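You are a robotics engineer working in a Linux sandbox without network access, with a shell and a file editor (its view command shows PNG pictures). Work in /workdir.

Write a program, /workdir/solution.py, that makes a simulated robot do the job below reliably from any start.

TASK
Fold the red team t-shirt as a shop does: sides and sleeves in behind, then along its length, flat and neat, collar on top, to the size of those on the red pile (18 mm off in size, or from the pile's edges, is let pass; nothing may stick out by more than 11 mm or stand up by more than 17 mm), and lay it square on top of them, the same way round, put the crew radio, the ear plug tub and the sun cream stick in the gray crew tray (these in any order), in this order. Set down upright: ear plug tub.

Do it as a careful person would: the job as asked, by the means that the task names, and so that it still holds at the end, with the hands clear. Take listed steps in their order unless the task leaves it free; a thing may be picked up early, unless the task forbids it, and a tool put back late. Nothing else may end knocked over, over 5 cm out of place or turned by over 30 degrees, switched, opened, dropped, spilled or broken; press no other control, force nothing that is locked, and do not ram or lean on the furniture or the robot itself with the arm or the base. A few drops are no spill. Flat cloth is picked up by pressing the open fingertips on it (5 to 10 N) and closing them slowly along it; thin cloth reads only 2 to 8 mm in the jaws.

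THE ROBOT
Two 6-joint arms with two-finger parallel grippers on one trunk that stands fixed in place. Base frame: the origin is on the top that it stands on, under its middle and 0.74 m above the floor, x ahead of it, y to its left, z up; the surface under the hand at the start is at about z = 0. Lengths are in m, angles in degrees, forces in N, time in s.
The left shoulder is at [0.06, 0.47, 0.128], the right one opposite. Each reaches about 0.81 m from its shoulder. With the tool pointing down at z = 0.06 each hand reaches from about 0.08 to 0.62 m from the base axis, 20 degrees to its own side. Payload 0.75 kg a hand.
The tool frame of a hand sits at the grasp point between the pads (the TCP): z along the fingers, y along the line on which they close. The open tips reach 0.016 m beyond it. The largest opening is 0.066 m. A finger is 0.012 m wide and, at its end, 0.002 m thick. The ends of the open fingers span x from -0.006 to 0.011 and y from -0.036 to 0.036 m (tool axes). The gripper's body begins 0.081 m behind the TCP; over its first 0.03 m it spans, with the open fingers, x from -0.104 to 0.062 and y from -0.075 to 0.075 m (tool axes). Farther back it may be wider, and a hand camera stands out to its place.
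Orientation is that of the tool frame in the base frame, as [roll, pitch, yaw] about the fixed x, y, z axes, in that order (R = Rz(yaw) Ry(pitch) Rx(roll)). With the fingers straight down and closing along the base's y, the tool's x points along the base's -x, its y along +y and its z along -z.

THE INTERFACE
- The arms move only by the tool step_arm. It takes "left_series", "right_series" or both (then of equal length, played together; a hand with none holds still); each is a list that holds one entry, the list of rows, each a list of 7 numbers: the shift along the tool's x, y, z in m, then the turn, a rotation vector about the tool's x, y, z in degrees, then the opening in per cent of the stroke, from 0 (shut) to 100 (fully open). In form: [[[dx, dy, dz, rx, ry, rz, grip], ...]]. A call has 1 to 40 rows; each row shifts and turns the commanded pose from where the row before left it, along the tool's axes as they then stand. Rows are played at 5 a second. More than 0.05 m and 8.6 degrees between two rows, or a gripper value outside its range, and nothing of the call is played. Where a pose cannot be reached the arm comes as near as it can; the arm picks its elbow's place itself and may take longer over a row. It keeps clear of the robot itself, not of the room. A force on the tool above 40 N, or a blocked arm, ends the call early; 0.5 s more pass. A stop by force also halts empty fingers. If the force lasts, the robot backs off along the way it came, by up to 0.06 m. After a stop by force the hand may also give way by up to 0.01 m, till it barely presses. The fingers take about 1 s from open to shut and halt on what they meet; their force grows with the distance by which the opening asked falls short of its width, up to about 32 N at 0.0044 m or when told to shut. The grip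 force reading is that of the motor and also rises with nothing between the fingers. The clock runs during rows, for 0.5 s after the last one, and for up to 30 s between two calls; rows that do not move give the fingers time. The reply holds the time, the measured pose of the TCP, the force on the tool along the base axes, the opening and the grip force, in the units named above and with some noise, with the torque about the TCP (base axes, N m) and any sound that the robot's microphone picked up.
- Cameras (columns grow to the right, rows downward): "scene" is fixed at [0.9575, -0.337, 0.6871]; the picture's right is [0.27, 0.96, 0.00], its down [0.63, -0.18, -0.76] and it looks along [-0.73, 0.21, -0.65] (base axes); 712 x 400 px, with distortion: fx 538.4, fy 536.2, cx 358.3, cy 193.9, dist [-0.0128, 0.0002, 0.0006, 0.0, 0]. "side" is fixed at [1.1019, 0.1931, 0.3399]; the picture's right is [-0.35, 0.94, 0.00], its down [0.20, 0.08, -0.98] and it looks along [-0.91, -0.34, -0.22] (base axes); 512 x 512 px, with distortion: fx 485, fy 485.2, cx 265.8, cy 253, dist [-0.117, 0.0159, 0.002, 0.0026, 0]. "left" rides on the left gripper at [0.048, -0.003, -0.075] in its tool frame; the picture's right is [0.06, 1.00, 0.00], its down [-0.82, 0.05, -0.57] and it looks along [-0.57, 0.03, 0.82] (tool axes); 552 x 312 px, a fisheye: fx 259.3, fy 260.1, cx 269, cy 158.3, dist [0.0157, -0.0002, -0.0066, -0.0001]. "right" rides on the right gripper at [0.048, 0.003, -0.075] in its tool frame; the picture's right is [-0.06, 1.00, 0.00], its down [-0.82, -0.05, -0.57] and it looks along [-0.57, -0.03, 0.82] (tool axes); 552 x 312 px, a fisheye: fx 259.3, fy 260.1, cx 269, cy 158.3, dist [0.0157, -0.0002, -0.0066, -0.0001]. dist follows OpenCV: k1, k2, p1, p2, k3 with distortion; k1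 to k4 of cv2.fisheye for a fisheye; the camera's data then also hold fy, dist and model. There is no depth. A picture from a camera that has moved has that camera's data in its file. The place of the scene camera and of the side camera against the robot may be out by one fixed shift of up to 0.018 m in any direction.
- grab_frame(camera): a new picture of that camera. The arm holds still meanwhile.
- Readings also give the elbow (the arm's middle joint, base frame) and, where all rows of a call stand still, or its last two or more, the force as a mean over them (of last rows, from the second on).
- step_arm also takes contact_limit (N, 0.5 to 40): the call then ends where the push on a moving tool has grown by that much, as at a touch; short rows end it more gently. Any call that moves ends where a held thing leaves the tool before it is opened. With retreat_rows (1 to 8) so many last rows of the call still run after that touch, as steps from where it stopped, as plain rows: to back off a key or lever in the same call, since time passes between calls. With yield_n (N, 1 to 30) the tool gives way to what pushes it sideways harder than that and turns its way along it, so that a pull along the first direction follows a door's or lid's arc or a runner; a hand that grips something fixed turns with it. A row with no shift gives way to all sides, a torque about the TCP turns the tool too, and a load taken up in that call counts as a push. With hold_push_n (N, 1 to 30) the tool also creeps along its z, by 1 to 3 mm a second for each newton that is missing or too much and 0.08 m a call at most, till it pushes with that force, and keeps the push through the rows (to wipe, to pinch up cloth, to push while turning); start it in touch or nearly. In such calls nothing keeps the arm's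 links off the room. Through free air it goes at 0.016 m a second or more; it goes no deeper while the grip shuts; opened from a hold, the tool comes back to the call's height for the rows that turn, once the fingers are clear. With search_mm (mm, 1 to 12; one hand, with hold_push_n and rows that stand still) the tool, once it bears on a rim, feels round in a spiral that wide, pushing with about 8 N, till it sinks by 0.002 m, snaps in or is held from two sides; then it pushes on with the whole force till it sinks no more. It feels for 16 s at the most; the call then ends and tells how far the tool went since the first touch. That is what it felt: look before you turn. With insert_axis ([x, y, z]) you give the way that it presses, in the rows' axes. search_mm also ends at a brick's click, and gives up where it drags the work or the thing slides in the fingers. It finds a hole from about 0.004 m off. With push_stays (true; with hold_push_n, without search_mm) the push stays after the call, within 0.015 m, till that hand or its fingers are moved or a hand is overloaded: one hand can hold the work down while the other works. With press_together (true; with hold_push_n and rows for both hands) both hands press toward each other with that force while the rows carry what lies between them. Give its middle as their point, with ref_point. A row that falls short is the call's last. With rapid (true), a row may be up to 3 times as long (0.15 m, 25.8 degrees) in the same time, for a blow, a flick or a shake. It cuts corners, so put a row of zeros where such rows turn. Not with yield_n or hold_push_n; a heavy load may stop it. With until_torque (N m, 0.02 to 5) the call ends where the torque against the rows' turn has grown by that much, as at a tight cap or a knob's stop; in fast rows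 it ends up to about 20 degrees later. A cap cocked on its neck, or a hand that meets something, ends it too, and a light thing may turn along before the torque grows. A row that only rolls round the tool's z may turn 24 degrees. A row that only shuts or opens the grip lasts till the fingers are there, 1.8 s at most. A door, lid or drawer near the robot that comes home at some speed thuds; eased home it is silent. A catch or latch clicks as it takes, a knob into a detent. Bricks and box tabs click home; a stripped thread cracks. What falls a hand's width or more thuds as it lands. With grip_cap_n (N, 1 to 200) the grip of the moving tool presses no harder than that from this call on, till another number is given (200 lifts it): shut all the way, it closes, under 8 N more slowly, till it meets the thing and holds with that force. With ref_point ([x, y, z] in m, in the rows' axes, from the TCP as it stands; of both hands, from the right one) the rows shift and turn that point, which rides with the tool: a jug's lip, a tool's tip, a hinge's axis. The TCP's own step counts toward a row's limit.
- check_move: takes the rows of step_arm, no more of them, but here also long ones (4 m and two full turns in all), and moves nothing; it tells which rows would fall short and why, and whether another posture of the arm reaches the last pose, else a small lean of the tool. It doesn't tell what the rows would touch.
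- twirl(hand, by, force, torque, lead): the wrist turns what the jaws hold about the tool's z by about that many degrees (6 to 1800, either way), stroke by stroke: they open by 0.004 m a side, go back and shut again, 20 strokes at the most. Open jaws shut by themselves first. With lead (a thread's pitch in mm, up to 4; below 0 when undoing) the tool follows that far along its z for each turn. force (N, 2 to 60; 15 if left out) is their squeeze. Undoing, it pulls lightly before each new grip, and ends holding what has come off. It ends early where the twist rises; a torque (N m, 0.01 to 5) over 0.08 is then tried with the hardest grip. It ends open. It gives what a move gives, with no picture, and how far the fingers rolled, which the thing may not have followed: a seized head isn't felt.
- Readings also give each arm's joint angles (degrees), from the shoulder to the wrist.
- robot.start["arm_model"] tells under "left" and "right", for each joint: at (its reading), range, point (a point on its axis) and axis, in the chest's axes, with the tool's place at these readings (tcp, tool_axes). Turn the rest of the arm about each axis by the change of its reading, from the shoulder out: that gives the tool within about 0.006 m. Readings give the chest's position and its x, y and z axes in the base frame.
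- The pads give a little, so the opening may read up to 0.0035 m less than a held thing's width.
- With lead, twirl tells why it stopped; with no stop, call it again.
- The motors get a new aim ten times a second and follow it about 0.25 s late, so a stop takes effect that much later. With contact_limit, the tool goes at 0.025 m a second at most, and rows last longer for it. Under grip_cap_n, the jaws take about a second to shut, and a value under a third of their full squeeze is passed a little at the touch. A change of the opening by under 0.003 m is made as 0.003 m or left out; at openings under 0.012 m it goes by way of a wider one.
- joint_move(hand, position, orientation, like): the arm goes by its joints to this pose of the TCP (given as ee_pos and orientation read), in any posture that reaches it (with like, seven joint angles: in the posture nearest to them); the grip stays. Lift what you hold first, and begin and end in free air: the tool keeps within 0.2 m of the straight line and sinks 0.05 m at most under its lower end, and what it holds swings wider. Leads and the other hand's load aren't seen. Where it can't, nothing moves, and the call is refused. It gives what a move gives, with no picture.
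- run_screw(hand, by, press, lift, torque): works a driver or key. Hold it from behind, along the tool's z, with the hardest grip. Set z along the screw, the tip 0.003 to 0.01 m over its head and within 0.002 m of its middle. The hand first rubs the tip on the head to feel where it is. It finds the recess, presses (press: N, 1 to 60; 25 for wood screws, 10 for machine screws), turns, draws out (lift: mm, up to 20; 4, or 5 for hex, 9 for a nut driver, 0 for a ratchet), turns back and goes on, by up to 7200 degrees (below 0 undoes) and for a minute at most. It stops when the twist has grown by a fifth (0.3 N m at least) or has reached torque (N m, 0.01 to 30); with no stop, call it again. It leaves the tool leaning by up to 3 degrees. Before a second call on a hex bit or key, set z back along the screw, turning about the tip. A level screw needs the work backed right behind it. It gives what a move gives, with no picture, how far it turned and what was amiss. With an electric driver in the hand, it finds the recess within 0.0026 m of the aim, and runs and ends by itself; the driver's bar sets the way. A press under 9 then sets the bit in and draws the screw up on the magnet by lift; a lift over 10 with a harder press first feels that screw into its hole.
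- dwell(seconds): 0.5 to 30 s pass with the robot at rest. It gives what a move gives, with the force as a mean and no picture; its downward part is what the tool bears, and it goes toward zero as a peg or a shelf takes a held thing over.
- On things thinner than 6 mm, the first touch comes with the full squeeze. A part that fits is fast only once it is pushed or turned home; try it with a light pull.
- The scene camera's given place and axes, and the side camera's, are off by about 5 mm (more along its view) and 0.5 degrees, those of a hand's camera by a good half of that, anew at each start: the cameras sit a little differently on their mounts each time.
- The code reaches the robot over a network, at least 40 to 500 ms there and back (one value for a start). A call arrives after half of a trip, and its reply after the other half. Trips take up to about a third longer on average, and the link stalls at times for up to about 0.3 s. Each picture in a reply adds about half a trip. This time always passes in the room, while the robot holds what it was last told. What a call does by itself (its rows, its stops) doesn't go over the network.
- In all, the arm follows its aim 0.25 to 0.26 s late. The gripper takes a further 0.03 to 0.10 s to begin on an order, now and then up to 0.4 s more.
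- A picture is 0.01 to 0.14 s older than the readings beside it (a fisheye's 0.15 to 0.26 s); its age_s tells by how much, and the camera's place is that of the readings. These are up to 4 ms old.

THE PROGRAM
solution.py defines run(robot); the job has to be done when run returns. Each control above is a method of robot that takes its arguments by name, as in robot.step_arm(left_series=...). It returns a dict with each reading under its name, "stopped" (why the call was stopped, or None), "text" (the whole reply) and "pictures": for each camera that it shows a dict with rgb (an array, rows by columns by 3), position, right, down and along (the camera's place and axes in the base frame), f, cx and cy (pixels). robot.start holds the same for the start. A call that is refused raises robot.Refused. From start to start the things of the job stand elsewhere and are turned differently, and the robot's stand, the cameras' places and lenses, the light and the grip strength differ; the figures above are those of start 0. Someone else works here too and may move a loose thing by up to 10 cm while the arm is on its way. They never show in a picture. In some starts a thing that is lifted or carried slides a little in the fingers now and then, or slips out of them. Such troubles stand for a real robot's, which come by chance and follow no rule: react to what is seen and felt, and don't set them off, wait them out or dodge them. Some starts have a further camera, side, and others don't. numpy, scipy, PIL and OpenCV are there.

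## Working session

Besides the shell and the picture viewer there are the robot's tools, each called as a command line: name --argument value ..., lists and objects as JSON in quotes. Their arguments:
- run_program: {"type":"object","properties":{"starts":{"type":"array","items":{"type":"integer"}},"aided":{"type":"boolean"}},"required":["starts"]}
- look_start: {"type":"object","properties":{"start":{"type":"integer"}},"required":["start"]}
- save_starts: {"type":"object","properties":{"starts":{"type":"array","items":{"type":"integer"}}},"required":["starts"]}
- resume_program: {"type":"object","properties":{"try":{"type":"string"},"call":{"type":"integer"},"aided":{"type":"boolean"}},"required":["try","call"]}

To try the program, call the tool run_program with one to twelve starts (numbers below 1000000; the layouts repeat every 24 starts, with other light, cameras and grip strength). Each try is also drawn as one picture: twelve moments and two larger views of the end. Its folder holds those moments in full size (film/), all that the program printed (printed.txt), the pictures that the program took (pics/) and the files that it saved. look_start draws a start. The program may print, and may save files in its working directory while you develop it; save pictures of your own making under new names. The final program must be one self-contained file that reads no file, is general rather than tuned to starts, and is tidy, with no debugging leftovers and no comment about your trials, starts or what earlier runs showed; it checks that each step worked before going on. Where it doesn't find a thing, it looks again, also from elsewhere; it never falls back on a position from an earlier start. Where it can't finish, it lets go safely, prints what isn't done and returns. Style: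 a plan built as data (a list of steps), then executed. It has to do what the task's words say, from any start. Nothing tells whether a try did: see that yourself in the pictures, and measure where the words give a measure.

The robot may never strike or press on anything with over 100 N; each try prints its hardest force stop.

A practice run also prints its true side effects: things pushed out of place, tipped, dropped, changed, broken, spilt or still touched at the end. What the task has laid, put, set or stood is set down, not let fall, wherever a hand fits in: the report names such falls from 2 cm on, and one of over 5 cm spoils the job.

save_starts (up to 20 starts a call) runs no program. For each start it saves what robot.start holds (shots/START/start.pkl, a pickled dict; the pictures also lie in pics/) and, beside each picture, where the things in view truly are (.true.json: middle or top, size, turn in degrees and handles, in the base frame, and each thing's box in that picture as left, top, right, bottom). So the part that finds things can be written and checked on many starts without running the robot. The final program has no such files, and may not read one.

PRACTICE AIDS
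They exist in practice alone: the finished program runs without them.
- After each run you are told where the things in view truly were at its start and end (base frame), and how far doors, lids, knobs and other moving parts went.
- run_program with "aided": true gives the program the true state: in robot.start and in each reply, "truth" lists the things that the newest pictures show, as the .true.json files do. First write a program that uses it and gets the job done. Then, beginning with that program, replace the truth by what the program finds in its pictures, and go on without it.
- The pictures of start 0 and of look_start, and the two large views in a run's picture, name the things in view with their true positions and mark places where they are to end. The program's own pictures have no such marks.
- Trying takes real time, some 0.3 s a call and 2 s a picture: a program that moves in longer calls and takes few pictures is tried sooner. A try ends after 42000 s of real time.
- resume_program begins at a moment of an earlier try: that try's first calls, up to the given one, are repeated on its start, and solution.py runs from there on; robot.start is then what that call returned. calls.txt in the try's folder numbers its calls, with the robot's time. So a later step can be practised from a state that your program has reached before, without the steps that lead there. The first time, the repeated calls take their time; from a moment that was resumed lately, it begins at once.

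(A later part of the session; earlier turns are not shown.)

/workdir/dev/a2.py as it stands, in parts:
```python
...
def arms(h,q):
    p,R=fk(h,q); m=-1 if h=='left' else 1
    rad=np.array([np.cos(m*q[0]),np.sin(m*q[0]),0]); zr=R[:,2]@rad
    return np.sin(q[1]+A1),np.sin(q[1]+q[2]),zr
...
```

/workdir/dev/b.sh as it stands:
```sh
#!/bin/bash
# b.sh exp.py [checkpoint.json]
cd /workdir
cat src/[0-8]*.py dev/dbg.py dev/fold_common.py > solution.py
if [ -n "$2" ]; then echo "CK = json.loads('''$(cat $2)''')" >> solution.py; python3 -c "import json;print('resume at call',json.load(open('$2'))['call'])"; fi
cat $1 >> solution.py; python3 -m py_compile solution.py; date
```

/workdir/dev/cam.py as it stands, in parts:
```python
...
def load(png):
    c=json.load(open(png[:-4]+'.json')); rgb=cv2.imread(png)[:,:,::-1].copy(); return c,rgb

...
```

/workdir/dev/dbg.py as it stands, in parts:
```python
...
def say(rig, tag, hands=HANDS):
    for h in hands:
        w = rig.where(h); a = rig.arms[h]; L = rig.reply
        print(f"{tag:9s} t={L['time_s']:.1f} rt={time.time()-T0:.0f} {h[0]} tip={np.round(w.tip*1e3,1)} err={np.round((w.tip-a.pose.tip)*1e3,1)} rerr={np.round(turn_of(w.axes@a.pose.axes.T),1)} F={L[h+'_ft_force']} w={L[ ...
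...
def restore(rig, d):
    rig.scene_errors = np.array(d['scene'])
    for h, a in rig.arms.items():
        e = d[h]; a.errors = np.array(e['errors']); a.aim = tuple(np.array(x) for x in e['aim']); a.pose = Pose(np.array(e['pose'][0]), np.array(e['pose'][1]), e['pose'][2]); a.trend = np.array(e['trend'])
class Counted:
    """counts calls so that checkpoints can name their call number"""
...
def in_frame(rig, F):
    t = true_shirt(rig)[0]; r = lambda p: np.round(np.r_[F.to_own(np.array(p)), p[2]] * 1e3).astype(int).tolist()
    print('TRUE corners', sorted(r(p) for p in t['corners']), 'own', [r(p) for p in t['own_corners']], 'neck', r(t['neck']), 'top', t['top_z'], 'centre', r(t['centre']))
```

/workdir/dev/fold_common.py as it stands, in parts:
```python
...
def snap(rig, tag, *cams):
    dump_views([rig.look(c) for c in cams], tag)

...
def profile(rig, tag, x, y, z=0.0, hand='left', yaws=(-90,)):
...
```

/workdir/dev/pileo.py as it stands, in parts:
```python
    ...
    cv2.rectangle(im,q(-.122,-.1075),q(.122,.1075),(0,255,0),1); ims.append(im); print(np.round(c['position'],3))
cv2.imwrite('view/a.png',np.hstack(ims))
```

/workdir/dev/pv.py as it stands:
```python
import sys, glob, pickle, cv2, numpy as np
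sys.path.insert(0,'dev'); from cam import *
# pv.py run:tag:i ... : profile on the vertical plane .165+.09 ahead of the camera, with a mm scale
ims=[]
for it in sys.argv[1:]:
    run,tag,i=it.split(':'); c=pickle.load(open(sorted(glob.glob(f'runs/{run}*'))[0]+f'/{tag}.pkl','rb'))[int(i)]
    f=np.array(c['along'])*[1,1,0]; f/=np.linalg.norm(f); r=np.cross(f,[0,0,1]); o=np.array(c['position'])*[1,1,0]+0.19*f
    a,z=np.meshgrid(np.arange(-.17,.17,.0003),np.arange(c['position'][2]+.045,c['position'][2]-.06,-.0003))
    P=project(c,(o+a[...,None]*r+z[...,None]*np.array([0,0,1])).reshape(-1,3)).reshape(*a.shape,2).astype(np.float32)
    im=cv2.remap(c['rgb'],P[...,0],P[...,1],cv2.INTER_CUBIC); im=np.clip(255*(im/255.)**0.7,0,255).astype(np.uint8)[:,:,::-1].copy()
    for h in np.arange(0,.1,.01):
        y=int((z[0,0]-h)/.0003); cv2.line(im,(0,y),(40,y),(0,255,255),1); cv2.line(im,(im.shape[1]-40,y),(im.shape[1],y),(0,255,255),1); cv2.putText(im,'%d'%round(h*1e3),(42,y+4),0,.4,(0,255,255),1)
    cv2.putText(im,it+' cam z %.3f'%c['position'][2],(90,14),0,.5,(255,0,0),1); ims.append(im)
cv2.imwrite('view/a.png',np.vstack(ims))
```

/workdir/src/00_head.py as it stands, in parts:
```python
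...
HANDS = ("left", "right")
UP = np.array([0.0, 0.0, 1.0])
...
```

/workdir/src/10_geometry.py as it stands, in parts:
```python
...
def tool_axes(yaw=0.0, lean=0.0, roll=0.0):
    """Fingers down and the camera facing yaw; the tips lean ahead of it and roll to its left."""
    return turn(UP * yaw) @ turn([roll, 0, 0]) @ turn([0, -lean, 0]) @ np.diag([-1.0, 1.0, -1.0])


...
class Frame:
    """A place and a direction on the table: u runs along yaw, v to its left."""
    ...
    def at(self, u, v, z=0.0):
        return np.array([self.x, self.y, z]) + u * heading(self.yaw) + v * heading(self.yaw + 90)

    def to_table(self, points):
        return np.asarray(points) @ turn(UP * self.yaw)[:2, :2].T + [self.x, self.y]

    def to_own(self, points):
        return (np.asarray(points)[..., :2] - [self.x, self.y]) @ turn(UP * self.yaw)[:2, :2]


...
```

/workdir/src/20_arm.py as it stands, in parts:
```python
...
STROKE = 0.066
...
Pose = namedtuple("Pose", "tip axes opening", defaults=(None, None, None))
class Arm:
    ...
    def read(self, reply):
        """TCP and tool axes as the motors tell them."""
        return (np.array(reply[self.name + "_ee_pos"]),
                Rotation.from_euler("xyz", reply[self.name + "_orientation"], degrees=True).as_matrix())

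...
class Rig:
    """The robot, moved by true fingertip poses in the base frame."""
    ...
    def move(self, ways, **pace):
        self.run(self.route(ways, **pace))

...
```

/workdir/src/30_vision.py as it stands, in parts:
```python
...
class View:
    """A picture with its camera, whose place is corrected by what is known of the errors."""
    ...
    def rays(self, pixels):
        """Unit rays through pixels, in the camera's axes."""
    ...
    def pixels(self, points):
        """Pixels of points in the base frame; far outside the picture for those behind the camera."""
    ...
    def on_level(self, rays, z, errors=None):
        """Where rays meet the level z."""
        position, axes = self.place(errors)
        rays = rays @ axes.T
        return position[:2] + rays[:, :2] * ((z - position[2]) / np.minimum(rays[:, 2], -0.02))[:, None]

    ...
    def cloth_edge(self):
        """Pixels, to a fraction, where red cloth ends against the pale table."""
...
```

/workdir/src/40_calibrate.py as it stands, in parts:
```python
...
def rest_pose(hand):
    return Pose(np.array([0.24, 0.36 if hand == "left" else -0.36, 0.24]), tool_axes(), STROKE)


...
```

run_program --starts '[24,26,29,30,33,34,37,40,43,47]' --aided true

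```text
start 24: the program ran to its end; ended at 102 s after 74 calls; force stops 0; side effects: none; picture: runs/039_start24/film.png
truly, at the start (base frame, m): red team t-shirt middle [0.321, 0.1, 0.002], its own corners (two of the hem, then the upper outer ends) [[0.581, -0.082, 0.002], [0.581, 0.282, 0.003], [0.194, 0.374, 0.003], [0.194, -0.174, 0.003]], the middle of its top edge [0.097, 0.1, 0.002], 100% lying open; crew radio middle [0.506, -0.208, 0.015], turned 96.0 degrees; gray crew tray top [0.335, -0.3, 0.004], turned 90.0 degrees; ear plug tub middle [0.49, -0.286, 0.023], turned 103.0 degrees; sun cream stick middle [0.475, -0.392, 0.035], turned 111.0 degrees; gray crew tray middle [0.335, -0.3, 0.015], turned 90.0 degrees
truly, at the end (base frame, m): red team t-shirt middle [0.321, 0.1, 0.002], its own corners (two of the hem, then the upper outer ends) [[0.581, -0.082, 0.002], [0.581, 0.282, 0.003], [0.194, 0.374, 0.003], [0.194, -0.174, 0.003]], the middle of its top edge [0.097, 0.1, 0.002], 100% lying open; crew radio middle [0.506, -0.208, 0.015], turned 96.0 degrees; gray crew tray top [0.335, -0.3, 0.004], turned 90.0 degrees; ear plug tub middle [0.49, -0.286, 0.023], turned 103.0 degrees; sun cream stick middle [0.475, -0.392, 0.035], turned 111.0 degrees; gray crew tray middle [0.335, -0.3, 0.015], turned 90.0 degrees; folded team t-shirt middle [0.342, 0.545, 0.031], turned 118.0 degrees; folded team t-shirt middle [0.346, 0.542, 0.01], turned 116.0 degrees
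shirt Frame(x=np.float64(0.07934527993097983), y=np.float64(0.10119410935949769), yaw=np.float64(-0.15197831990640445)) score 0.81 misfit 2371 0.2116203511770156
rt 102.8578245639801

start 26: the program ran to its end; ended at 96 s after 74 calls; force stops 0; side effects: none; picture: runs/039_start26/film.png
truly, at the start (base frame, m): red team t-shirt middle [0.321, 0.0, 0.002], its own corners (two of the hem, then the upper outer ends) [[0.581, -0.182, 0.002], [0.581, 0.182, 0.003], [0.194, 0.274, 0.003], [0.194, -0.274, 0.003]], the middle of its top edge [0.097, 0.0, 0.002], 100% lying open; crew radio middle [0.384, -0.236, 0.015], turned 80.0 degrees; gray crew tray top [0.335, -0.4, 0.004], turned 90.0 degrees; ear plug tub middle [0.477, -0.397, 0.023], turned 66.0 degrees; sun cream stick middle [0.53, -0.316, 0.035], turned 85.0 degrees; folded team t-shirt middle [0.406, 0.4, 0.031], turned 89.0 degrees; folded team t-shirt middle [0.409, 0.398, 0.01], turned 87.0 degrees; gray crew tray middle [0.335, -0.4, 0.015], turned 90.0 degrees
truly, at the end (base frame, m): red team t-shirt middle [0.321, 0.0, 0.002], its own corners (two of the hem, then the upper outer ends) [[0.581, -0.182, 0.002], [0.581, 0.182, 0.003], [0.194, 0.274, 0.003], [0.194, -0.274, 0.003]], the middle of its top edge [0.097, 0.0, 0.002], 100% lying open; crew radio middle [0.384, -0.236, 0.015], turned 80.0 degrees; gray crew tray top [0.335, -0.4, 0.004], turned 90.0 degrees; ear plug tub middle [0.477, -0.397, 0.023], turned 66.0 degrees; sun cream stick middle [0.53, -0.316, 0.035], turned 85.0 degrees; gray crew tray middle [0.335, -0.4, 0.015], turned 90.0 degrees; folded team t-shirt middle [0.406, 0.4, 0.031], turned 89.0 degrees; folded team t-shirt middle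 [0.409, 0.398, 0.01], turned 87.0 degrees
shirt Frame(x=np.float64(0.08169618898725181), y=np.float64(-0.0002795941712424852), yaw=np.float64(-0.07673515686571267)) score 0.87 misfit 2524 0.1871983567567066
rt 100.35163187980652

start 29: the program ran to its end; ended at 96 s after 74 calls; force stops 0; side effects: none; picture: runs/039_start29/film.png
truly, at the start (base frame, m): red team t-shirt middle [0.321, 0.05, 0.002], its own corners (two of the hem, then the upper outer ends) [[0.581, -0.132, 0.002], [0.581, 0.232, 0.003], [0.194, 0.324, 0.003], [0.194, -0.224, 0.003]], the middle of its top edge [0.097, 0.05, 0.002], 100% lying open; crew radio middle [0.503, -0.244, 0.015], turned 109.0 degrees; gray crew tray top [0.335, -0.35, 0.004], turned 90.0 degrees; ear plug tub middle [0.556, -0.337, 0.023], turned 82.0 degrees; sun cream stick middle [0.512, -0.41, 0.035], turned 86.0 degrees; folded team t-shirt middle [0.386, 0.475, 0.031], turned 94.0 degrees; folded team t-shirt middle [0.386, 0.469, 0.01], turned 92.0 degrees; gray crew tray middle [0.335, -0.35, 0.015], turned 90.0 degrees
truly, at the end (base frame, m): red team t-shirt middle [0.321, 0.05, 0.002], its own corners (two of the hem, then the upper outer ends) [[0.581, -0.132, 0.002], [0.581, 0.232, 0.003], [0.194, 0.324, 0.003], [0.194, -0.224, 0.003]], the middle of its top edge [0.097, 0.05, 0.002], 100% lying open; crew radio middle [0.503, -0.244, 0.015], turned 109.0 degrees; gray crew tray top [0.335, -0.35, 0.004], turned 90.0 degrees; ear plug tub middle [0.556, -0.337, 0.023], turned 82.0 degrees; sun cream stick middle [0.512, -0.41, 0.035], turned 86.0 degrees; gray crew tray middle [0.335, -0.35, 0.015], turned 90.0 degrees; folded team t-shirt middle [0.386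, 0.475, 0.031], turned 94.0 degrees; folded team t-shirt middle [0.386, 0.469, 0.01], turned 92.0 degrees
shirt Frame(x=np.float64(0.0770658138776061), y=np.float64(0.05170866417342004), yaw=np.float64(-0.1005319454209307)) score 0.84 misfit 2383 0.1714427107007528
rt 97.66912364959717

start 30: the program ran to its end; ended at 113 s after 74 calls; force stops 0; side effects: none; picture: runs/039_start30/film.png
truly, at the start (base frame, m): red team t-shirt middle [0.321, 0.05, 0.002], its own corners (two of the hem, then the upper outer ends) [[0.581, -0.132, 0.002], [0.581, 0.232, 0.003], [0.194, 0.324, 0.003], [0.194, -0.224, 0.003]], the middle of its top edge [0.097, 0.05, 0.002], 100% lying open; crew radio middle [0.505, -0.224, 0.015], turned 74.0 degrees; gray crew tray top [0.335, -0.35, 0.004], turned 90.0 degrees; ear plug tub middle [0.508, -0.324, 0.023], turned 78.0 degrees; sun cream stick middle [0.516, -0.421, 0.035], turned 109.0 degrees; gray crew tray middle [0.335, -0.35, 0.015], turned 90.0 degrees
truly, at the end (base frame, m): red team t-shirt middle [0.321, 0.05, 0.002], its own corners (two of the hem, then the upper outer ends) [[0.581, -0.132, 0.002], [0.581, 0.232, 0.003], [0.194, 0.324, 0.003], [0.194, -0.224, 0.003]], the middle of its top edge [0.097, 0.05, 0.002], 100% lying open; crew radio middle [0.505, -0.224, 0.015], turned 74.0 degrees; gray crew tray top [0.335, -0.35, 0.004], turned 90.0 degrees; ear plug tub middle [0.508, -0.324, 0.023], turned 78.0 degrees; sun cream stick middle [0.516, -0.421, 0.035], turned 109.0 degrees; gray crew tray middle [0.335, -0.35, 0.015], turned 90.0 degrees; folded team t-shirt middle [0.322, 0.493, 0.031], turned 117.0 degrees; folded team t-shirt middle [0.325, 0.491,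 0.01], turned 115.0 degrees
shirt Frame(x=np.float64(0.07918133481228623), y=np.float64(0.04892347401668732), yaw=np.float64(-0.056052052159183866)) score 0.89 misfit 2503 0.18573988638728284
rt 111.50039553642273

start 33: the program ran to its end; ended at 106 s after 74 calls; force stops 0; side effects: none; picture: runs/039_start33/film.png
truly, at the start (base frame, m): red team t-shirt middle [0.371, 0.1, 0.002], its own corners (two of the hem, then the upper outer ends) [[0.631, -0.082, 0.002], [0.631, 0.282, 0.003], [0.244, 0.374, 0.003], [0.244, -0.174, 0.003]], the middle of its top edge [0.147, 0.1, 0.002], 100% lying open; crew radio middle [0.572, -0.193, 0.015], turned 92.0 degrees; gray crew tray top [0.385, -0.3, 0.004], turned 90.0 degrees; ear plug tub middle [0.528, -0.337, 0.023], turned 80.0 degrees; sun cream stick middle [0.548, -0.406, 0.035], turned 70.0 degrees; folded team t-shirt middle [0.359, 0.529, 0.031], turned 73.0 degrees; folded team t-shirt middle [0.36, 0.527, 0.01], turned 71.0 degrees; gray crew tray middle [0.385, -0.3, 0.015], turned 90.0 degrees
truly, at the end (base frame, m): red team t-shirt middle [0.371, 0.1, 0.002], its own corners (two of the hem, then the upper outer ends) [[0.631, -0.082, 0.002], [0.631, 0.282, 0.003], [0.244, 0.374, 0.003], [0.244, -0.174, 0.003]], the middle of its top edge [0.147, 0.1, 0.002], 100% lying open; crew radio middle [0.572, -0.193, 0.015], turned 92.0 degrees; gray crew tray top [0.385, -0.3, 0.004], turned 90.0 degrees; ear plug tub middle [0.528, -0.337, 0.023], turned 80.0 degrees; sun cream stick middle [0.548, -0.406, 0.035], turned 70.0 degrees; gray crew tray middle [0.385, -0.3, 0.015], turned 90.0 degrees; folded team t-shirt middle [0.359, 0.529, 0.031], turned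 73.0 degrees; folded team t-shirt middle [0.36, 0.527, 0.01], turned 71.0 degrees
shirt Frame(x=np.float64(0.13536569161515913), y=np.float64(0.09916002767210841), yaw=np.float64(-0.2809386033524002)) score 0.89 misfit 2326 0.17579611207379037
rt 106.33379864692688

start 34: the program ran to its end; ended at 98 s after 74 calls; force stops 0; side effects: none; picture: runs/039_start34/film.png
truly, at the start (base frame, m): red team t-shirt middle [0.321, 0.05, 0.002], its own corners (two of the hem, then the upper outer ends) [[0.581, -0.132, 0.002], [0.581, 0.232, 0.003], [0.194, 0.324, 0.003], [0.194, -0.224, 0.003]], the middle of its top edge [0.097, 0.05, 0.002], 100% lying open; crew radio middle [0.517, -0.218, 0.015], turned 97.0 degrees; gray crew tray top [0.335, -0.35, 0.004], turned 90.0 degrees; ear plug tub middle [0.475, -0.324, 0.023], turned 108.0 degrees; sun cream stick middle [0.548, -0.419, 0.035], turned 105.0 degrees; folded team t-shirt middle [0.397, 0.475, 0.031], turned 108.0 degrees; folded team t-shirt middle [0.399, 0.465, 0.01], turned 105.0 degrees; gray crew tray middle [0.335, -0.35, 0.015], turned 90.0 degrees
truly, at the end (base frame, m): red team t-shirt middle [0.321, 0.05, 0.002], its own corners (two of the hem, then the upper outer ends) [[0.581, -0.132, 0.002], [0.581, 0.232, 0.003], [0.194, 0.324, 0.003], [0.194, -0.224, 0.003]], the middle of its top edge [0.097, 0.05, 0.002], 100% lying open; crew radio middle [0.517, -0.218, 0.015], turned 97.0 degrees; gray crew tray top [0.335, -0.35, 0.004], turned 90.0 degrees; ear plug tub middle [0.475, -0.324, 0.023], turned 108.0 degrees; sun cream stick middle [0.548, -0.419, 0.035], turned 105.0 degrees; gray crew tray middle [0.335, -0.35, 0.015], turned 90.0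 degrees; folded team t-shirt middle [0.397, 0.475, 0.031], turned 108.0 degrees; folded team t-shirt middle [0.399, 0.465, 0.01], turned 105.0 degrees
shirt Frame(x=np.float64(0.08434576819987458), y=np.float64(0.04884532391522979), yaw=np.float64(-0.2722828177096304)) score 0.81 misfit 2528 0.18668075978734894
rt 99.8087408542633

start 37: the program ran to its end; ended at 118 s after 74 calls; force stops 0; side effects: none; picture: runs/039_start37/film.png
truly, at the start (base frame, m): red team t-shirt middle [0.371, 0.05, 0.002], its own corners (two of the hem, then the upper outer ends) [[0.631, -0.132, 0.002], [0.631, 0.232, 0.003], [0.244, 0.324, 0.003], [0.244, -0.224, 0.003]], the middle of its top edge [0.147, 0.05, 0.002], 100% lying open; crew radio middle [0.547, -0.202, 0.015], turned 97.0 degrees; gray crew tray top [0.385, -0.35, 0.004], turned 90.0 degrees; ear plug tub middle [0.565, -0.281, 0.023], turned 67.0 degrees; sun cream stick middle [0.557, -0.417, 0.035], turned 105.0 degrees; gray crew tray middle [0.385, -0.35, 0.015], turned 90.0 degrees
truly, at the end (base frame, m): red team t-shirt middle [0.371, 0.05, 0.002], its own corners (two of the hem, then the upper outer ends) [[0.631, -0.132, 0.002], [0.631, 0.232, 0.003], [0.244, 0.324, 0.003], [0.244, -0.224, 0.003]], the middle of its top edge [0.147, 0.05, 0.002], 100% lying open; crew radio middle [0.547, -0.202, 0.015], turned 97.0 degrees; gray crew tray top [0.385, -0.35, 0.004], turned 90.0 degrees; ear plug tub middle [0.565, -0.281, 0.023], turned 67.0 degrees; sun cream stick middle [0.557, -0.417, 0.035], turned 105.0 degrees; gray crew tray middle [0.385, -0.35, 0.015], turned 90.0 degrees; folded team t-shirt middle [0.477, 0.426, 0.031], turned 87.0 degrees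; folded team t-shirt middle [0.479, 0.426, 0.01], turned 84.0 degrees
shirt Frame(x=np.float64(0.13523141311767437), y=np.float64(0.05104231380402143), yaw=np.float64(0.0770507515320948)) score 0.84 misfit 2487 0.15255196538371452
rt 110.15423226356506

start 40: the program ran to its end; ended at 101 s after 74 calls; force stops 0; side effects: none; picture: runs/039_start40/film.png
truly, at the start (base frame, m): red team t-shirt middle [0.321, 0.05, 0.002], its own corners (two of the hem, then the upper outer ends) [[0.581, -0.132, 0.002], [0.581, 0.232, 0.003], [0.194, 0.324, 0.003], [0.194, -0.224, 0.003]], the middle of its top edge [0.097, 0.05, 0.002], 100% lying open; crew radio middle [0.372, -0.196, 0.015], turned 69.0 degrees; gray crew tray top [0.335, -0.35, 0.004], turned 90.0 degrees; ear plug tub middle [0.492, -0.316, 0.023], turned 80.0 degrees; sun cream stick middle [0.476, -0.453, 0.035], turned 111.0 degrees; gray crew tray middle [0.335, -0.35, 0.015], turned 90.0 degrees
truly, at the end (base frame, m): red team t-shirt middle [0.321, 0.05, 0.002], its own corners (two of the hem, then the upper outer ends) [[0.581, -0.132, 0.002], [0.581, 0.232, 0.003], [0.194, 0.324, 0.003], [0.194, -0.224, 0.003]], the middle of its top edge [0.097, 0.05, 0.002], 100% lying open; crew radio middle [0.372, -0.196, 0.015], turned 69.0 degrees; gray crew tray top [0.335, -0.35, 0.004], turned 90.0 degrees; ear plug tub middle [0.492, -0.316, 0.023], turned 80.0 degrees; sun cream stick middle [0.476, -0.453, 0.035], turned 111.0 degrees; gray crew tray middle [0.335, -0.35, 0.015], turned 90.0 degrees; folded team t-shirt middle [0.38, 0.485, 0.031], turned 73.0 degrees
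shirt Frame(x=np.float64(0.07968749188952785), y=np.float64(0.04879142092794241), yaw=np.float64(-0.07015744917810283)) score 0.85 misfit 2321 0.1699570617784165
rt 103.95466709136963

start 43: the program ran to its end; ended at 125 s after 74 calls; force stops 0; side effects: none; picture: runs/039_start43/film.png
truly, at the start (base frame, m): red team t-shirt middle [0.371, 0.05, 0.002], its own corners (two of the hem, then the upper outer ends) [[0.631, -0.132, 0.002], [0.631, 0.232, 0.003], [0.244, 0.324, 0.003], [0.244, -0.224, 0.003]], the middle of its top edge [0.147, 0.05, 0.002], 100% lying open; crew radio middle [0.562, -0.198, 0.015], turned 100.0 degrees; gray crew tray top [0.385, -0.35, 0.004], turned 90.0 degrees; ear plug tub middle [0.589, -0.319, 0.023], turned 123.0 degrees; sun cream stick middle [0.559, -0.413, 0.035], turned 108.0 degrees; folded team t-shirt middle [0.381, 0.474, 0.031], turned 97.0 degrees; folded team t-shirt middle [0.38, 0.466, 0.01], turned 94.0 degrees; gray crew tray middle [0.385, -0.35, 0.015], turned 90.0 degrees
truly, at the end (base frame, m): red team t-shirt middle [0.371, 0.05, 0.002], its own corners (two of the hem, then the upper outer ends) [[0.631, -0.132, 0.002], [0.631, 0.232, 0.003], [0.244, 0.324, 0.003], [0.244, -0.224, 0.003]], the middle of its top edge [0.147, 0.05, 0.002], 100% lying open; crew radio middle [0.562, -0.198, 0.015], turned 100.0 degrees; gray crew tray top [0.385, -0.35, 0.004], turned 90.0 degrees; ear plug tub middle [0.589, -0.319, 0.023], turned 123.0 degrees; sun cream stick middle [0.559, -0.413, 0.035], turned 108.0 degrees; gray crew tray middle [0.385, -0.35, 0.015], turned 90.0 degrees; folded team t-shirt middle [0.381, 0.474, 0.031], turned 97.0 degrees; folded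 team t-shirt middle [0.38, 0.466, 0.01], turned 94.0 degrees
shirt Frame(x=np.float64(0.13362227441628596), y=np.float64(0.050494060499944225), yaw=np.float64(-0.02920614924796994)) score 0.83 misfit 2506 0.1898452777593777
rt 116.17394757270813

start 47: the program ran to its end; ended at 110 s after 74 calls; force stops 0; side effects: none; picture: runs/039_start47/film.png
truly, at the start (base frame, m): red team t-shirt middle [0.371, 0.1, 0.002], its own corners (two of the hem, then the upper outer ends) [[0.631, -0.082, 0.002], [0.631, 0.282, 0.003], [0.244, 0.374, 0.003], [0.244, -0.174, 0.003]], the middle of its top edge [0.147, 0.1, 0.002], 100% lying open; crew radio middle [0.563, -0.211, 0.015], turned 76.0 degrees; gray crew tray top [0.385, -0.3, 0.004], turned 90.0 degrees; ear plug tub middle [0.532, -0.333, 0.023], turned 113.0 degrees; sun cream stick middle [0.547, -0.407, 0.035], turned 64.0 degrees; folded team t-shirt middle [0.429, 0.519, 0.031], turned 105.0 degrees; folded team t-shirt middle [0.43, 0.51, 0.01], turned 102.0 degrees
truly, at the end (base frame, m): red team t-shirt middle [0.371, 0.1, 0.002], its own corners (two of the hem, then the upper outer ends) [[0.631, -0.082, 0.002], [0.631, 0.282, 0.003], [0.244, 0.374, 0.003], [0.244, -0.174, 0.003]], the middle of its top edge [0.147, 0.1, 0.002], 100% lying open; crew radio middle [0.563, -0.211, 0.015], turned 76.0 degrees; gray crew tray top [0.385, -0.3, 0.004], turned 90.0 degrees; ear plug tub middle [0.532, -0.333, 0.023], turned 113.0 degrees; sun cream stick middle [0.547, -0.407, 0.035], turned 64.0 degrees; gray crew tray middle [0.385, -0.3, 0.015], turned 90.0 degrees; folded team t-shirt middle [0.429, 0.519, 0.031], turned 105.0 degrees; folded team t-shirt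 middle [0.43, 0.51, 0.01], turned 102.0 degrees
shirt Frame(x=np.float64(0.12515779992370993), y=np.float64(0.09890603983391921), yaw=np.float64(-0.09227362197277539)) score 0.82 misfit 2417 0.1760571184257013
rt 108.94673609733582
```

```bash
cd /workdir; cat > dev/dv.py <<'E'
import sys, glob, pickle, cv2, numpy as np
# dv.py cols scale start:tag ...
cols=int(sys.argv[1]); sc=float(sys.argv[2]); ims=[]
for it in sys.argv[3:]:
    s,tags=it.split(':')
    D=pickle.load(open(f'runs/039_start{s}/data.pkl','rb'))
    for tag in tags.split(','):
        im=D[tag][0]['rgb'][:,:,::-1]; im=cv2.resize(im,(int(552*sc),int(312*sc)),interpolation=cv2.INTER_CUBIC); cv2.putText(im,s+tag,(4,14),0,.5,(0,255,255),1); ims.append(im)
while len(ims)%cols: ims.append(ims[0]*0)
cv2.imwrite('view/a.png',np.vstack([np.hstack(ims[i:i+cols]) for i in range(0,len(ims),cols)]))
E
python3 dev/dv.py 3 1 24:pile0,pile1,pile2,pile3,s0,s1,s2,radio1,radio2,tub1,tub2,stick1
```

```text
(no output)
```

View /workdir/view/a.png

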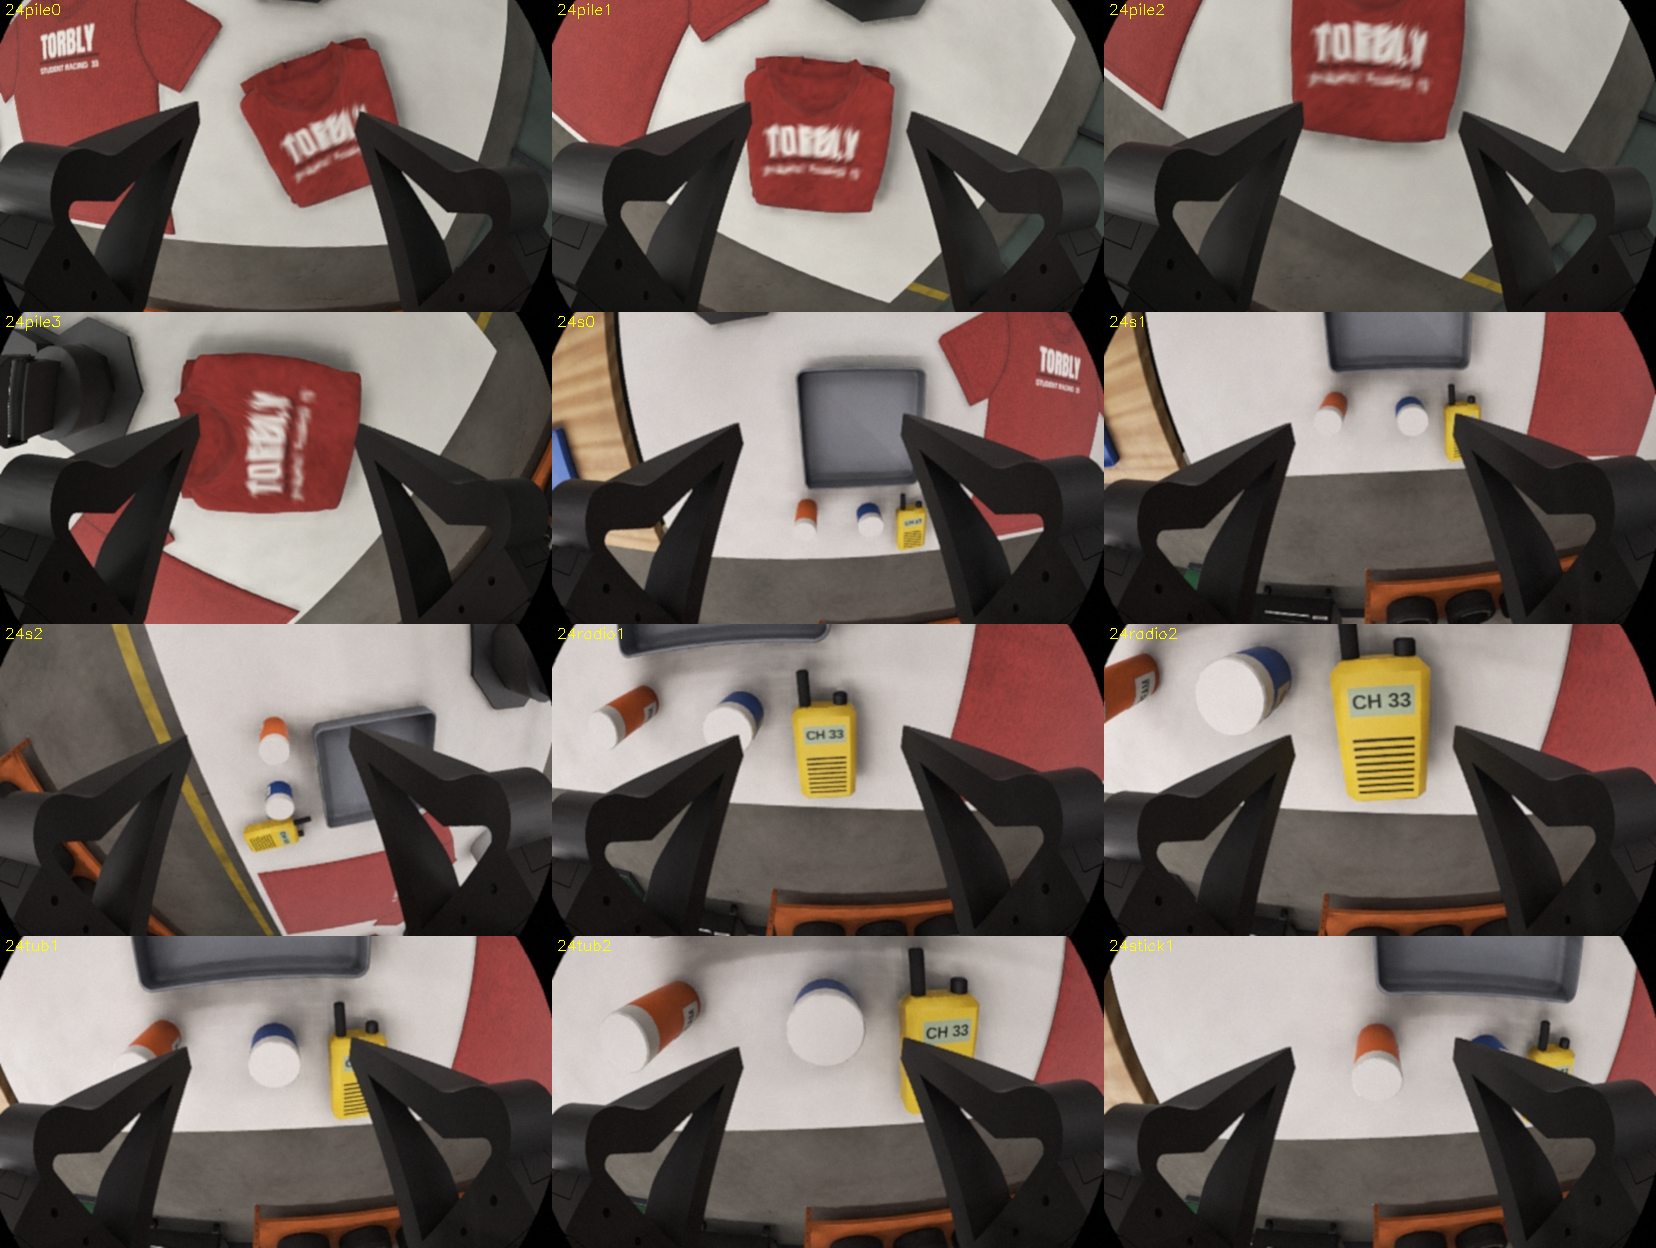

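```bash
cd /workdir
cat > dev/e32.py <<'E'
def run(robot):
    rig = Rig(Counted(robot, CK['call'])); restore(rig, CK)
    shirt = Frame(0.136, 0.012, -0.4)
    profile(rig, 'p0', 0.40, 0.012, yaws=(-90,))
    def pat(u):
        P = {h: Pose(shirt.at(u, a.side * 0.098, 0.04), tool_axes(shirt.yaw - 90 * a.side, 20), STROKE) for h, a in rig.arms.items()}
        rig.move({h: [p] for h, p in P.items()}, speed=0.2)
        rig.move({h: [Pose(p.tip - 0.042 * UP)] for h, p in P.items()}, speed=0.07, rest=1); say(rig, 'pat')
        rig.move({h: [p] for h, p in P.items()}, speed=0.1)
    rig.move({h: [Pose(shirt.at(0.26, a.side * 0.13, 0.12), tool_axes(shirt.yaw - 90 * a.side, 20), STROKE)] for h, a in rig.arms.items()}, speed=0.2)
    pat(0.26); pat(0.293)
    rig.move({h: [rest_pose(h)] for h in HANDS}, speed=0.22)
    profile(rig, 'p1', 0.40, 0.012, yaws=(-90,)); in_frame(rig, shirt)
    snap(rig, 'e', 'scene', 'side')
E
dev/b.sh dev/e32.py runs/011_start15/ck_l.json
```

```text
resume at call 81
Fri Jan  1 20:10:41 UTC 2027
```

resume_program --try "011_start15" --call 81 --aided true

```text
start 15: the program ran to its end; ended at 164 s after 16 calls; force stops 0; side effects: none; picture: runs/040_start15/film.png
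truly, at the start (base frame, m): red team t-shirt middle [0.371, 0.05, 0.002], its own corners (two of the hem, then the upper outer ends) [[0.631, -0.132, 0.002], [0.631, 0.232, 0.003], [0.244, 0.324, 0.003], [0.244, -0.224, 0.003]], the middle of its top edge [0.147, 0.05, 0.002], 100% lying open; crew radio middle [0.566, -0.198, 0.015], turned 71.0 degrees; gray crew tray top [0.385, -0.35, 0.004], turned 90.0 degrees; ear plug tub middle [0.586, -0.372, 0.023], turned 115.0 degrees; sun cream stick middle [0.516, -0.395, 0.035], turned 90.0 degrees; folded team t-shirt middle [0.414, 0.472, 0.031], turned 95.0 degrees; folded team t-shirt middle [0.414, 0.466, 0.01], turned 92.0 degrees; gray crew tray middle [0.385, -0.35, 0.015], turned 90.0 degrees
truly, at the end (base frame, m): red team t-shirt middle [0.368, 0.011, 0.006], its own corners (two of the hem, then the upper outer ends) [[0.623, -0.053, 0.002], [0.607, 0.064, 0.001], [0.233, -0.031, 0.009], [0.243, 0.047, 0.001]], the middle of its top edge [0.152, 0.008, 0.002], 56% lying open; crew radio middle [0.566, -0.198, 0.015], turned 71.0 degrees; gray crew tray top [0.385, -0.35, 0.004], turned 90.0 degrees; ear plug tub middle [0.586, -0.372, 0.023], turned 115.0 degrees; sun cream stick middle [0.516, -0.395, 0.035], turned 90.0 degrees; folded team t-shirt middle [0.414, 0.472, 0.031], turned 95.0 degrees; folded team t-shirt middle [0.414, 0.466, 0.01], turned 92.0 degrees; gray crew tray middle [0.385, -0.35, 0.015], turned 90.0 degrees
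pat       t=147.0 rt=20 l tip=[398.2 106.1   3.6] err=[ 1.5 -2.1  5.6] rerr=[-0.2 -0.1  0.1] F=[0.9, 0.6, 9.3] w=0.0659 g=0.3
pat       t=147.0 rt=20 r tip=[395.6 -83.6   5.6] err=[0.2 4.2 7.6] rerr=[ 0.9 -0.3  0.2] F=[0.2, 0.9, 11.1] w=0.0657 g=0.1
pat       t=151.1 rt=42 l tip=[430.1 108.5   2.8] err=[0.4 0.6 4.8] rerr=[-0.1 -0.1  0.4] F=[0.1, 0.4, 3.8] w=0.0657 g=0.0
pat       t=151.1 rt=42 r tip=[430.9 -87.2   5.6] err=[2.6 0.9 7.6] rerr=[ 0.6 -0.5 -0.3] F=[1.0, -0.4, 8.1] w=0.0659 g=0.2
TRUE corners [[25, 108, 13], [33, -110, 8], [483, 108, 17], [485, -115, 7]] own [[487, -62, 2], [471, 55, 1], [97, -42, 9], [107, 36, 1]] neck [16, -4, 2] top 0.023 centre [232, 1, 6]
```

```bash
cd /workdir; R=$(ls runs | tail -1 | cut -c1-3); python3 dev/pv.py $R:p0:0 $R:p1:0
```

```text
(no output)
```

View /workdir/view/a.png

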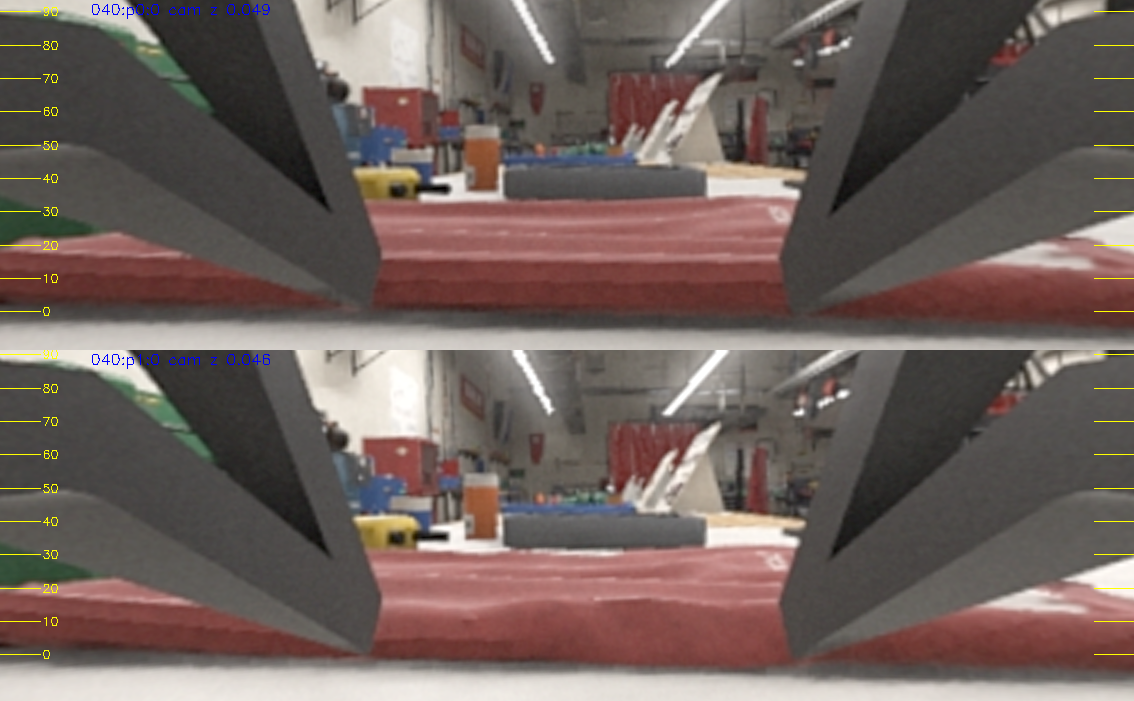

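```bash
cd /workdir
cat > dev/off.py <<'E'
# offline helpers: loads src, and the views of run 039
import glob, pickle, re, sys
exec(''.join(open(f).read() for f in sorted(glob.glob('/workdir/src/[0-8]*.py'))))
np.set_printoptions(linewidth=200, suppress=True, precision=4)
class NoRig: scene_errors = np.zeros(6)
def as_view(c): return View(NoRig, 'scene', c)
STARTS = [24, 26, 29, 30, 33, 34, 37, 40, 43, 47]
def data(s):
    D = pickle.load(open(f'/workdir/runs/039_start{s}/data.pkl', 'rb'))
    x, y, yaw = map(float, re.findall(r'float64\(([-0-9.e]+)\)', open(f'/workdir/runs/039_start{s}/printed.txt').read())[:3])
    sh = D['scene'][1]['red team t-shirt']; t = Frame(sh['own_corners'][0][0] - 0.5036, sh['centre'][1], 0); e = Frame(x, y, yaw)
    def truth(tag, name):
        T = D[tag][1].get(name) or D['scene'][1][name]
        return Frame(*e.to_table(t.to_own(np.array(T['centre'][:2]))), T['yaw'] - 90 + yaw)
    return {k: as_view(v[0]) for k, v in D.items()}, truth, e
def run_views(run, tag):
    return [as_view(c) for c in pickle.load(open(sorted(glob.glob(f'/workdir/runs/{run}*'))[0] + f'/{tag}.pkl', 'rb'))]
E
cat > dev/a9.py <<'E'
exec(open('/workdir/dev/off.py').read())
r=0.0003; im=np.full((1000,1000,3),255,np.uint8)
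for g in np.arange(-.14,.141,.01):
    k=int(500+g/r); c=(200,200,200) if round(g*100)%5 else (120,120,120); im[k,:]=c; im[:,k]=c
for s in STARTS:
    V,truth,_=data(s)
    for tag,col in (('pile1',(0,0,255)),('pile3',(255,0,0)),('pile2',(0,160,0))):
        F=truth(tag,'upper'); v=V[tag]; P=F.to_own(v.on_level(v.rays(v.cloth_edge()),0.031))
        for u,w in P[(np.abs(P)<.145).all(1)]: cv2.circle(im,(int(500+w/r),int(500+u/r)),1,col,-1)
    print(s,truth('pile1','upper').to_own(truth('pile1','lower').at(0,0)) if s!=40 else '')
cv2.imwrite('/workdir/view/a.png',im)
E
python3 dev/a9.py
```

```text
24 [ 0.0021 -0.0045]
26 [ 0.003  -0.0019]
29 [-0.0004 -0.006 ]
30 [ 0.0018 -0.0031]
33 [ 0.0015 -0.0016]
34 [-0.0012 -0.0101]
37 [0.002  0.0001]
40 
43 [-0.002  -0.0078]
47 [-0.0014 -0.009 ]
```

View /workdir/view/a.png

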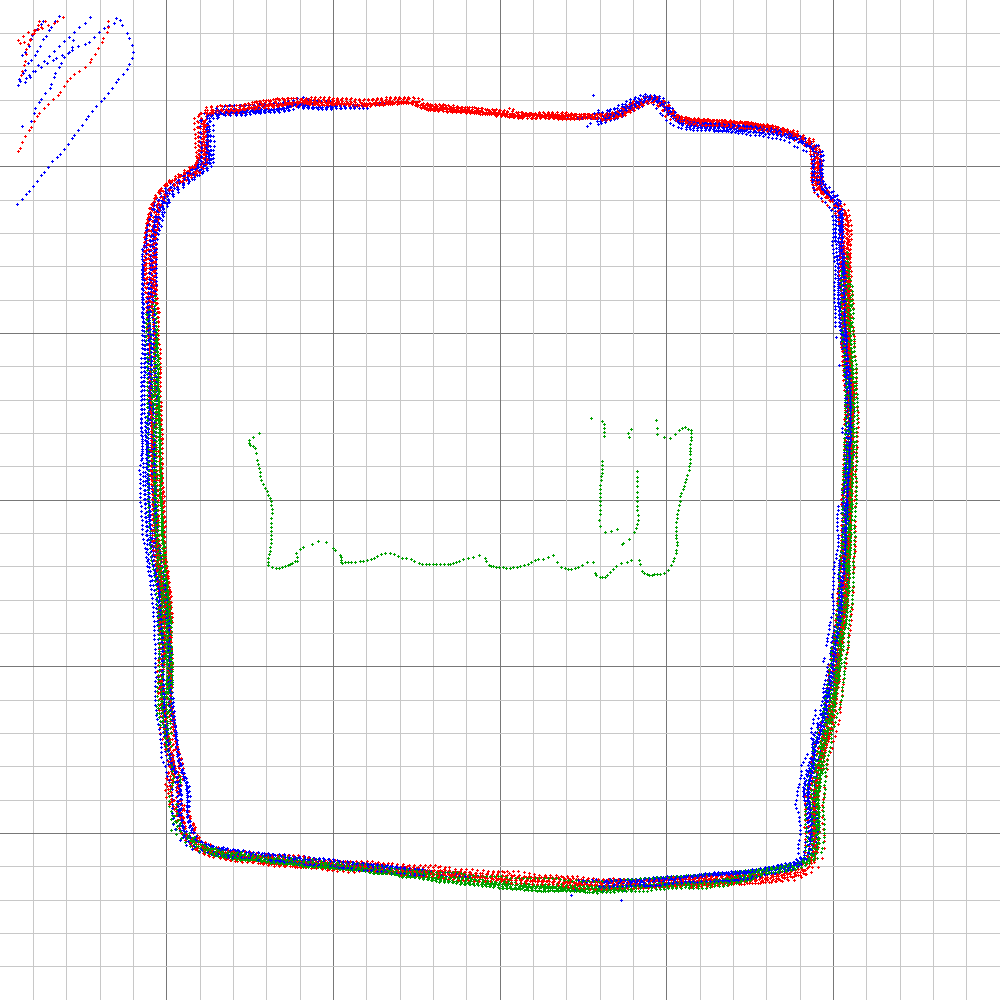

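```bash
cd /workdir; cat > dev/a10.py <<'E'
exec(open('/workdir/dev/off.py').read())
for s in STARTS:
    V,truth,_=data(s); out=[]
    for tag,name,pts in (('radio1','crew radio',[(0.0,0.02,0.028),(0.03,-0.021,0.028)]),('tub1','ear plug tub',[(-0.02,0,0.012),(0,0,0.045)]),('stick1','sun cream stick',[(-0.018,0,0.015),(0,0,.07)]),('s0','gray crew tray',[(0,0,0.004),(0.086,0,0.02),(-.1,0,0)])):
        v=V[tag]; F=truth(tag,name)
        if 'radio' not in name: F.yaw=0
        g=v.rgb.min(-1); white=np.median(v.rgb[g>=np.percentile(g,85)],0)
        hsv=cv2.cvtColor((v.rgb/white).astype(np.float32),cv2.COLOR_RGB2HSV)
        for p in pts:
            i=np.round(v.pixels(F.at(*p))).astype(int); h=hsv[np.clip(i[1],0,311),np.clip(i[0],0,551)]; out.append('%3d/%.2f/%.2f'%tuple(h))
    print(s,white.round(),' '.join(out))
E
python3 dev/a10.py; python3 dev/dv.py 4 0.75 26:s0,s1,radio2,tub2 33:s0,s1,radio1,tub1 37:s0,s1,radio1,stick2 40:s0,s1,tub1,stick1 43:s0,s1,radio2,tub1
```

```text
24 [212. 205. 202.]  49/0.65/1.02  50/0.71/1.05 225/0.54/0.37 278/0.00/1.01  16/0.69/0.60  75/0.00/1.01 224/0.09/0.64 220/0.14/0.35  21/0.02/0.56
26 [250. 241. 235.]  49/0.63/1.09  50/0.69/1.11 226/0.48/0.33 231/0.01/1.00  17/0.71/0.64 216/0.00/1.01 223/0.09/0.66 221/0.12/0.34  76/0.01/0.57
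29 [211. 204. 192.]  49/0.67/1.02  48/0.74/1.01 224/0.56/0.43 198/0.00/1.02  17/0.72/0.69 133/0.00/1.01 224/0.10/0.64 225/0.11/0.35  39/0.01/0.67
30 [210. 203. 195.]  48/0.65/1.03  49/0.68/1.07 223/0.60/0.46   0/0.00/0.99  17/0.72/0.69 149/0.01/1.00 225/0.09/0.63 222/0.11/0.32  36/0.02/0.62
33 [224. 217. 210.]  49/0.67/1.03  50/0.73/1.02 224/0.57/0.32 200/0.00/1.02  17/0.73/0.73 160/0.00/1.01 226/0.09/0.64 223/0.12/0.37  47/0.02/0.66
34 [187. 193. 193.]  48/0.65/1.01  49/0.71/1.05 225/0.54/0.30  47/0.00/1.00  17/0.72/0.64 192/0.01/1.04 216/0.10/0.62 216/0.14/0.33  66/0.01/0.55
37 [217. 209. 202.]  48/0.66/1.05  49/0.73/1.05 223/0.61/0.45 215/0.00/1.00  17/0.74/0.69 350/0.00/0.98 223/0.09/0.63 221/0.11/0.36  41/0.02/0.58
40 [236. 220. 206.]  47/0.65/1.01  49/0.68/1.06 224/0.55/0.38 205/0.00/1.03  17/0.71/0.62 103/0.00/1.02 226/0.07/0.64 222/0.09/0.32  38/0.03/0.53
43 [219. 207. 199.]  48/0.67/1.05  49/0.73/1.06 223/0.58/0.44 237/0.00/1.01  17/0.72/0.70 194/0.01/1.01 224/0.08/0.63 222/0.09/0.33  31/0.03/0.56
47 [206. 207. 205.]  47/0.68/0.97  49/0.67/1.07 223/0.58/0.39 222/0.00/1.03  17/0.70/0.71 225/0.00/1.03 219/0.11/0.63 219/0.13/0.36  37/0.00/0.59
```

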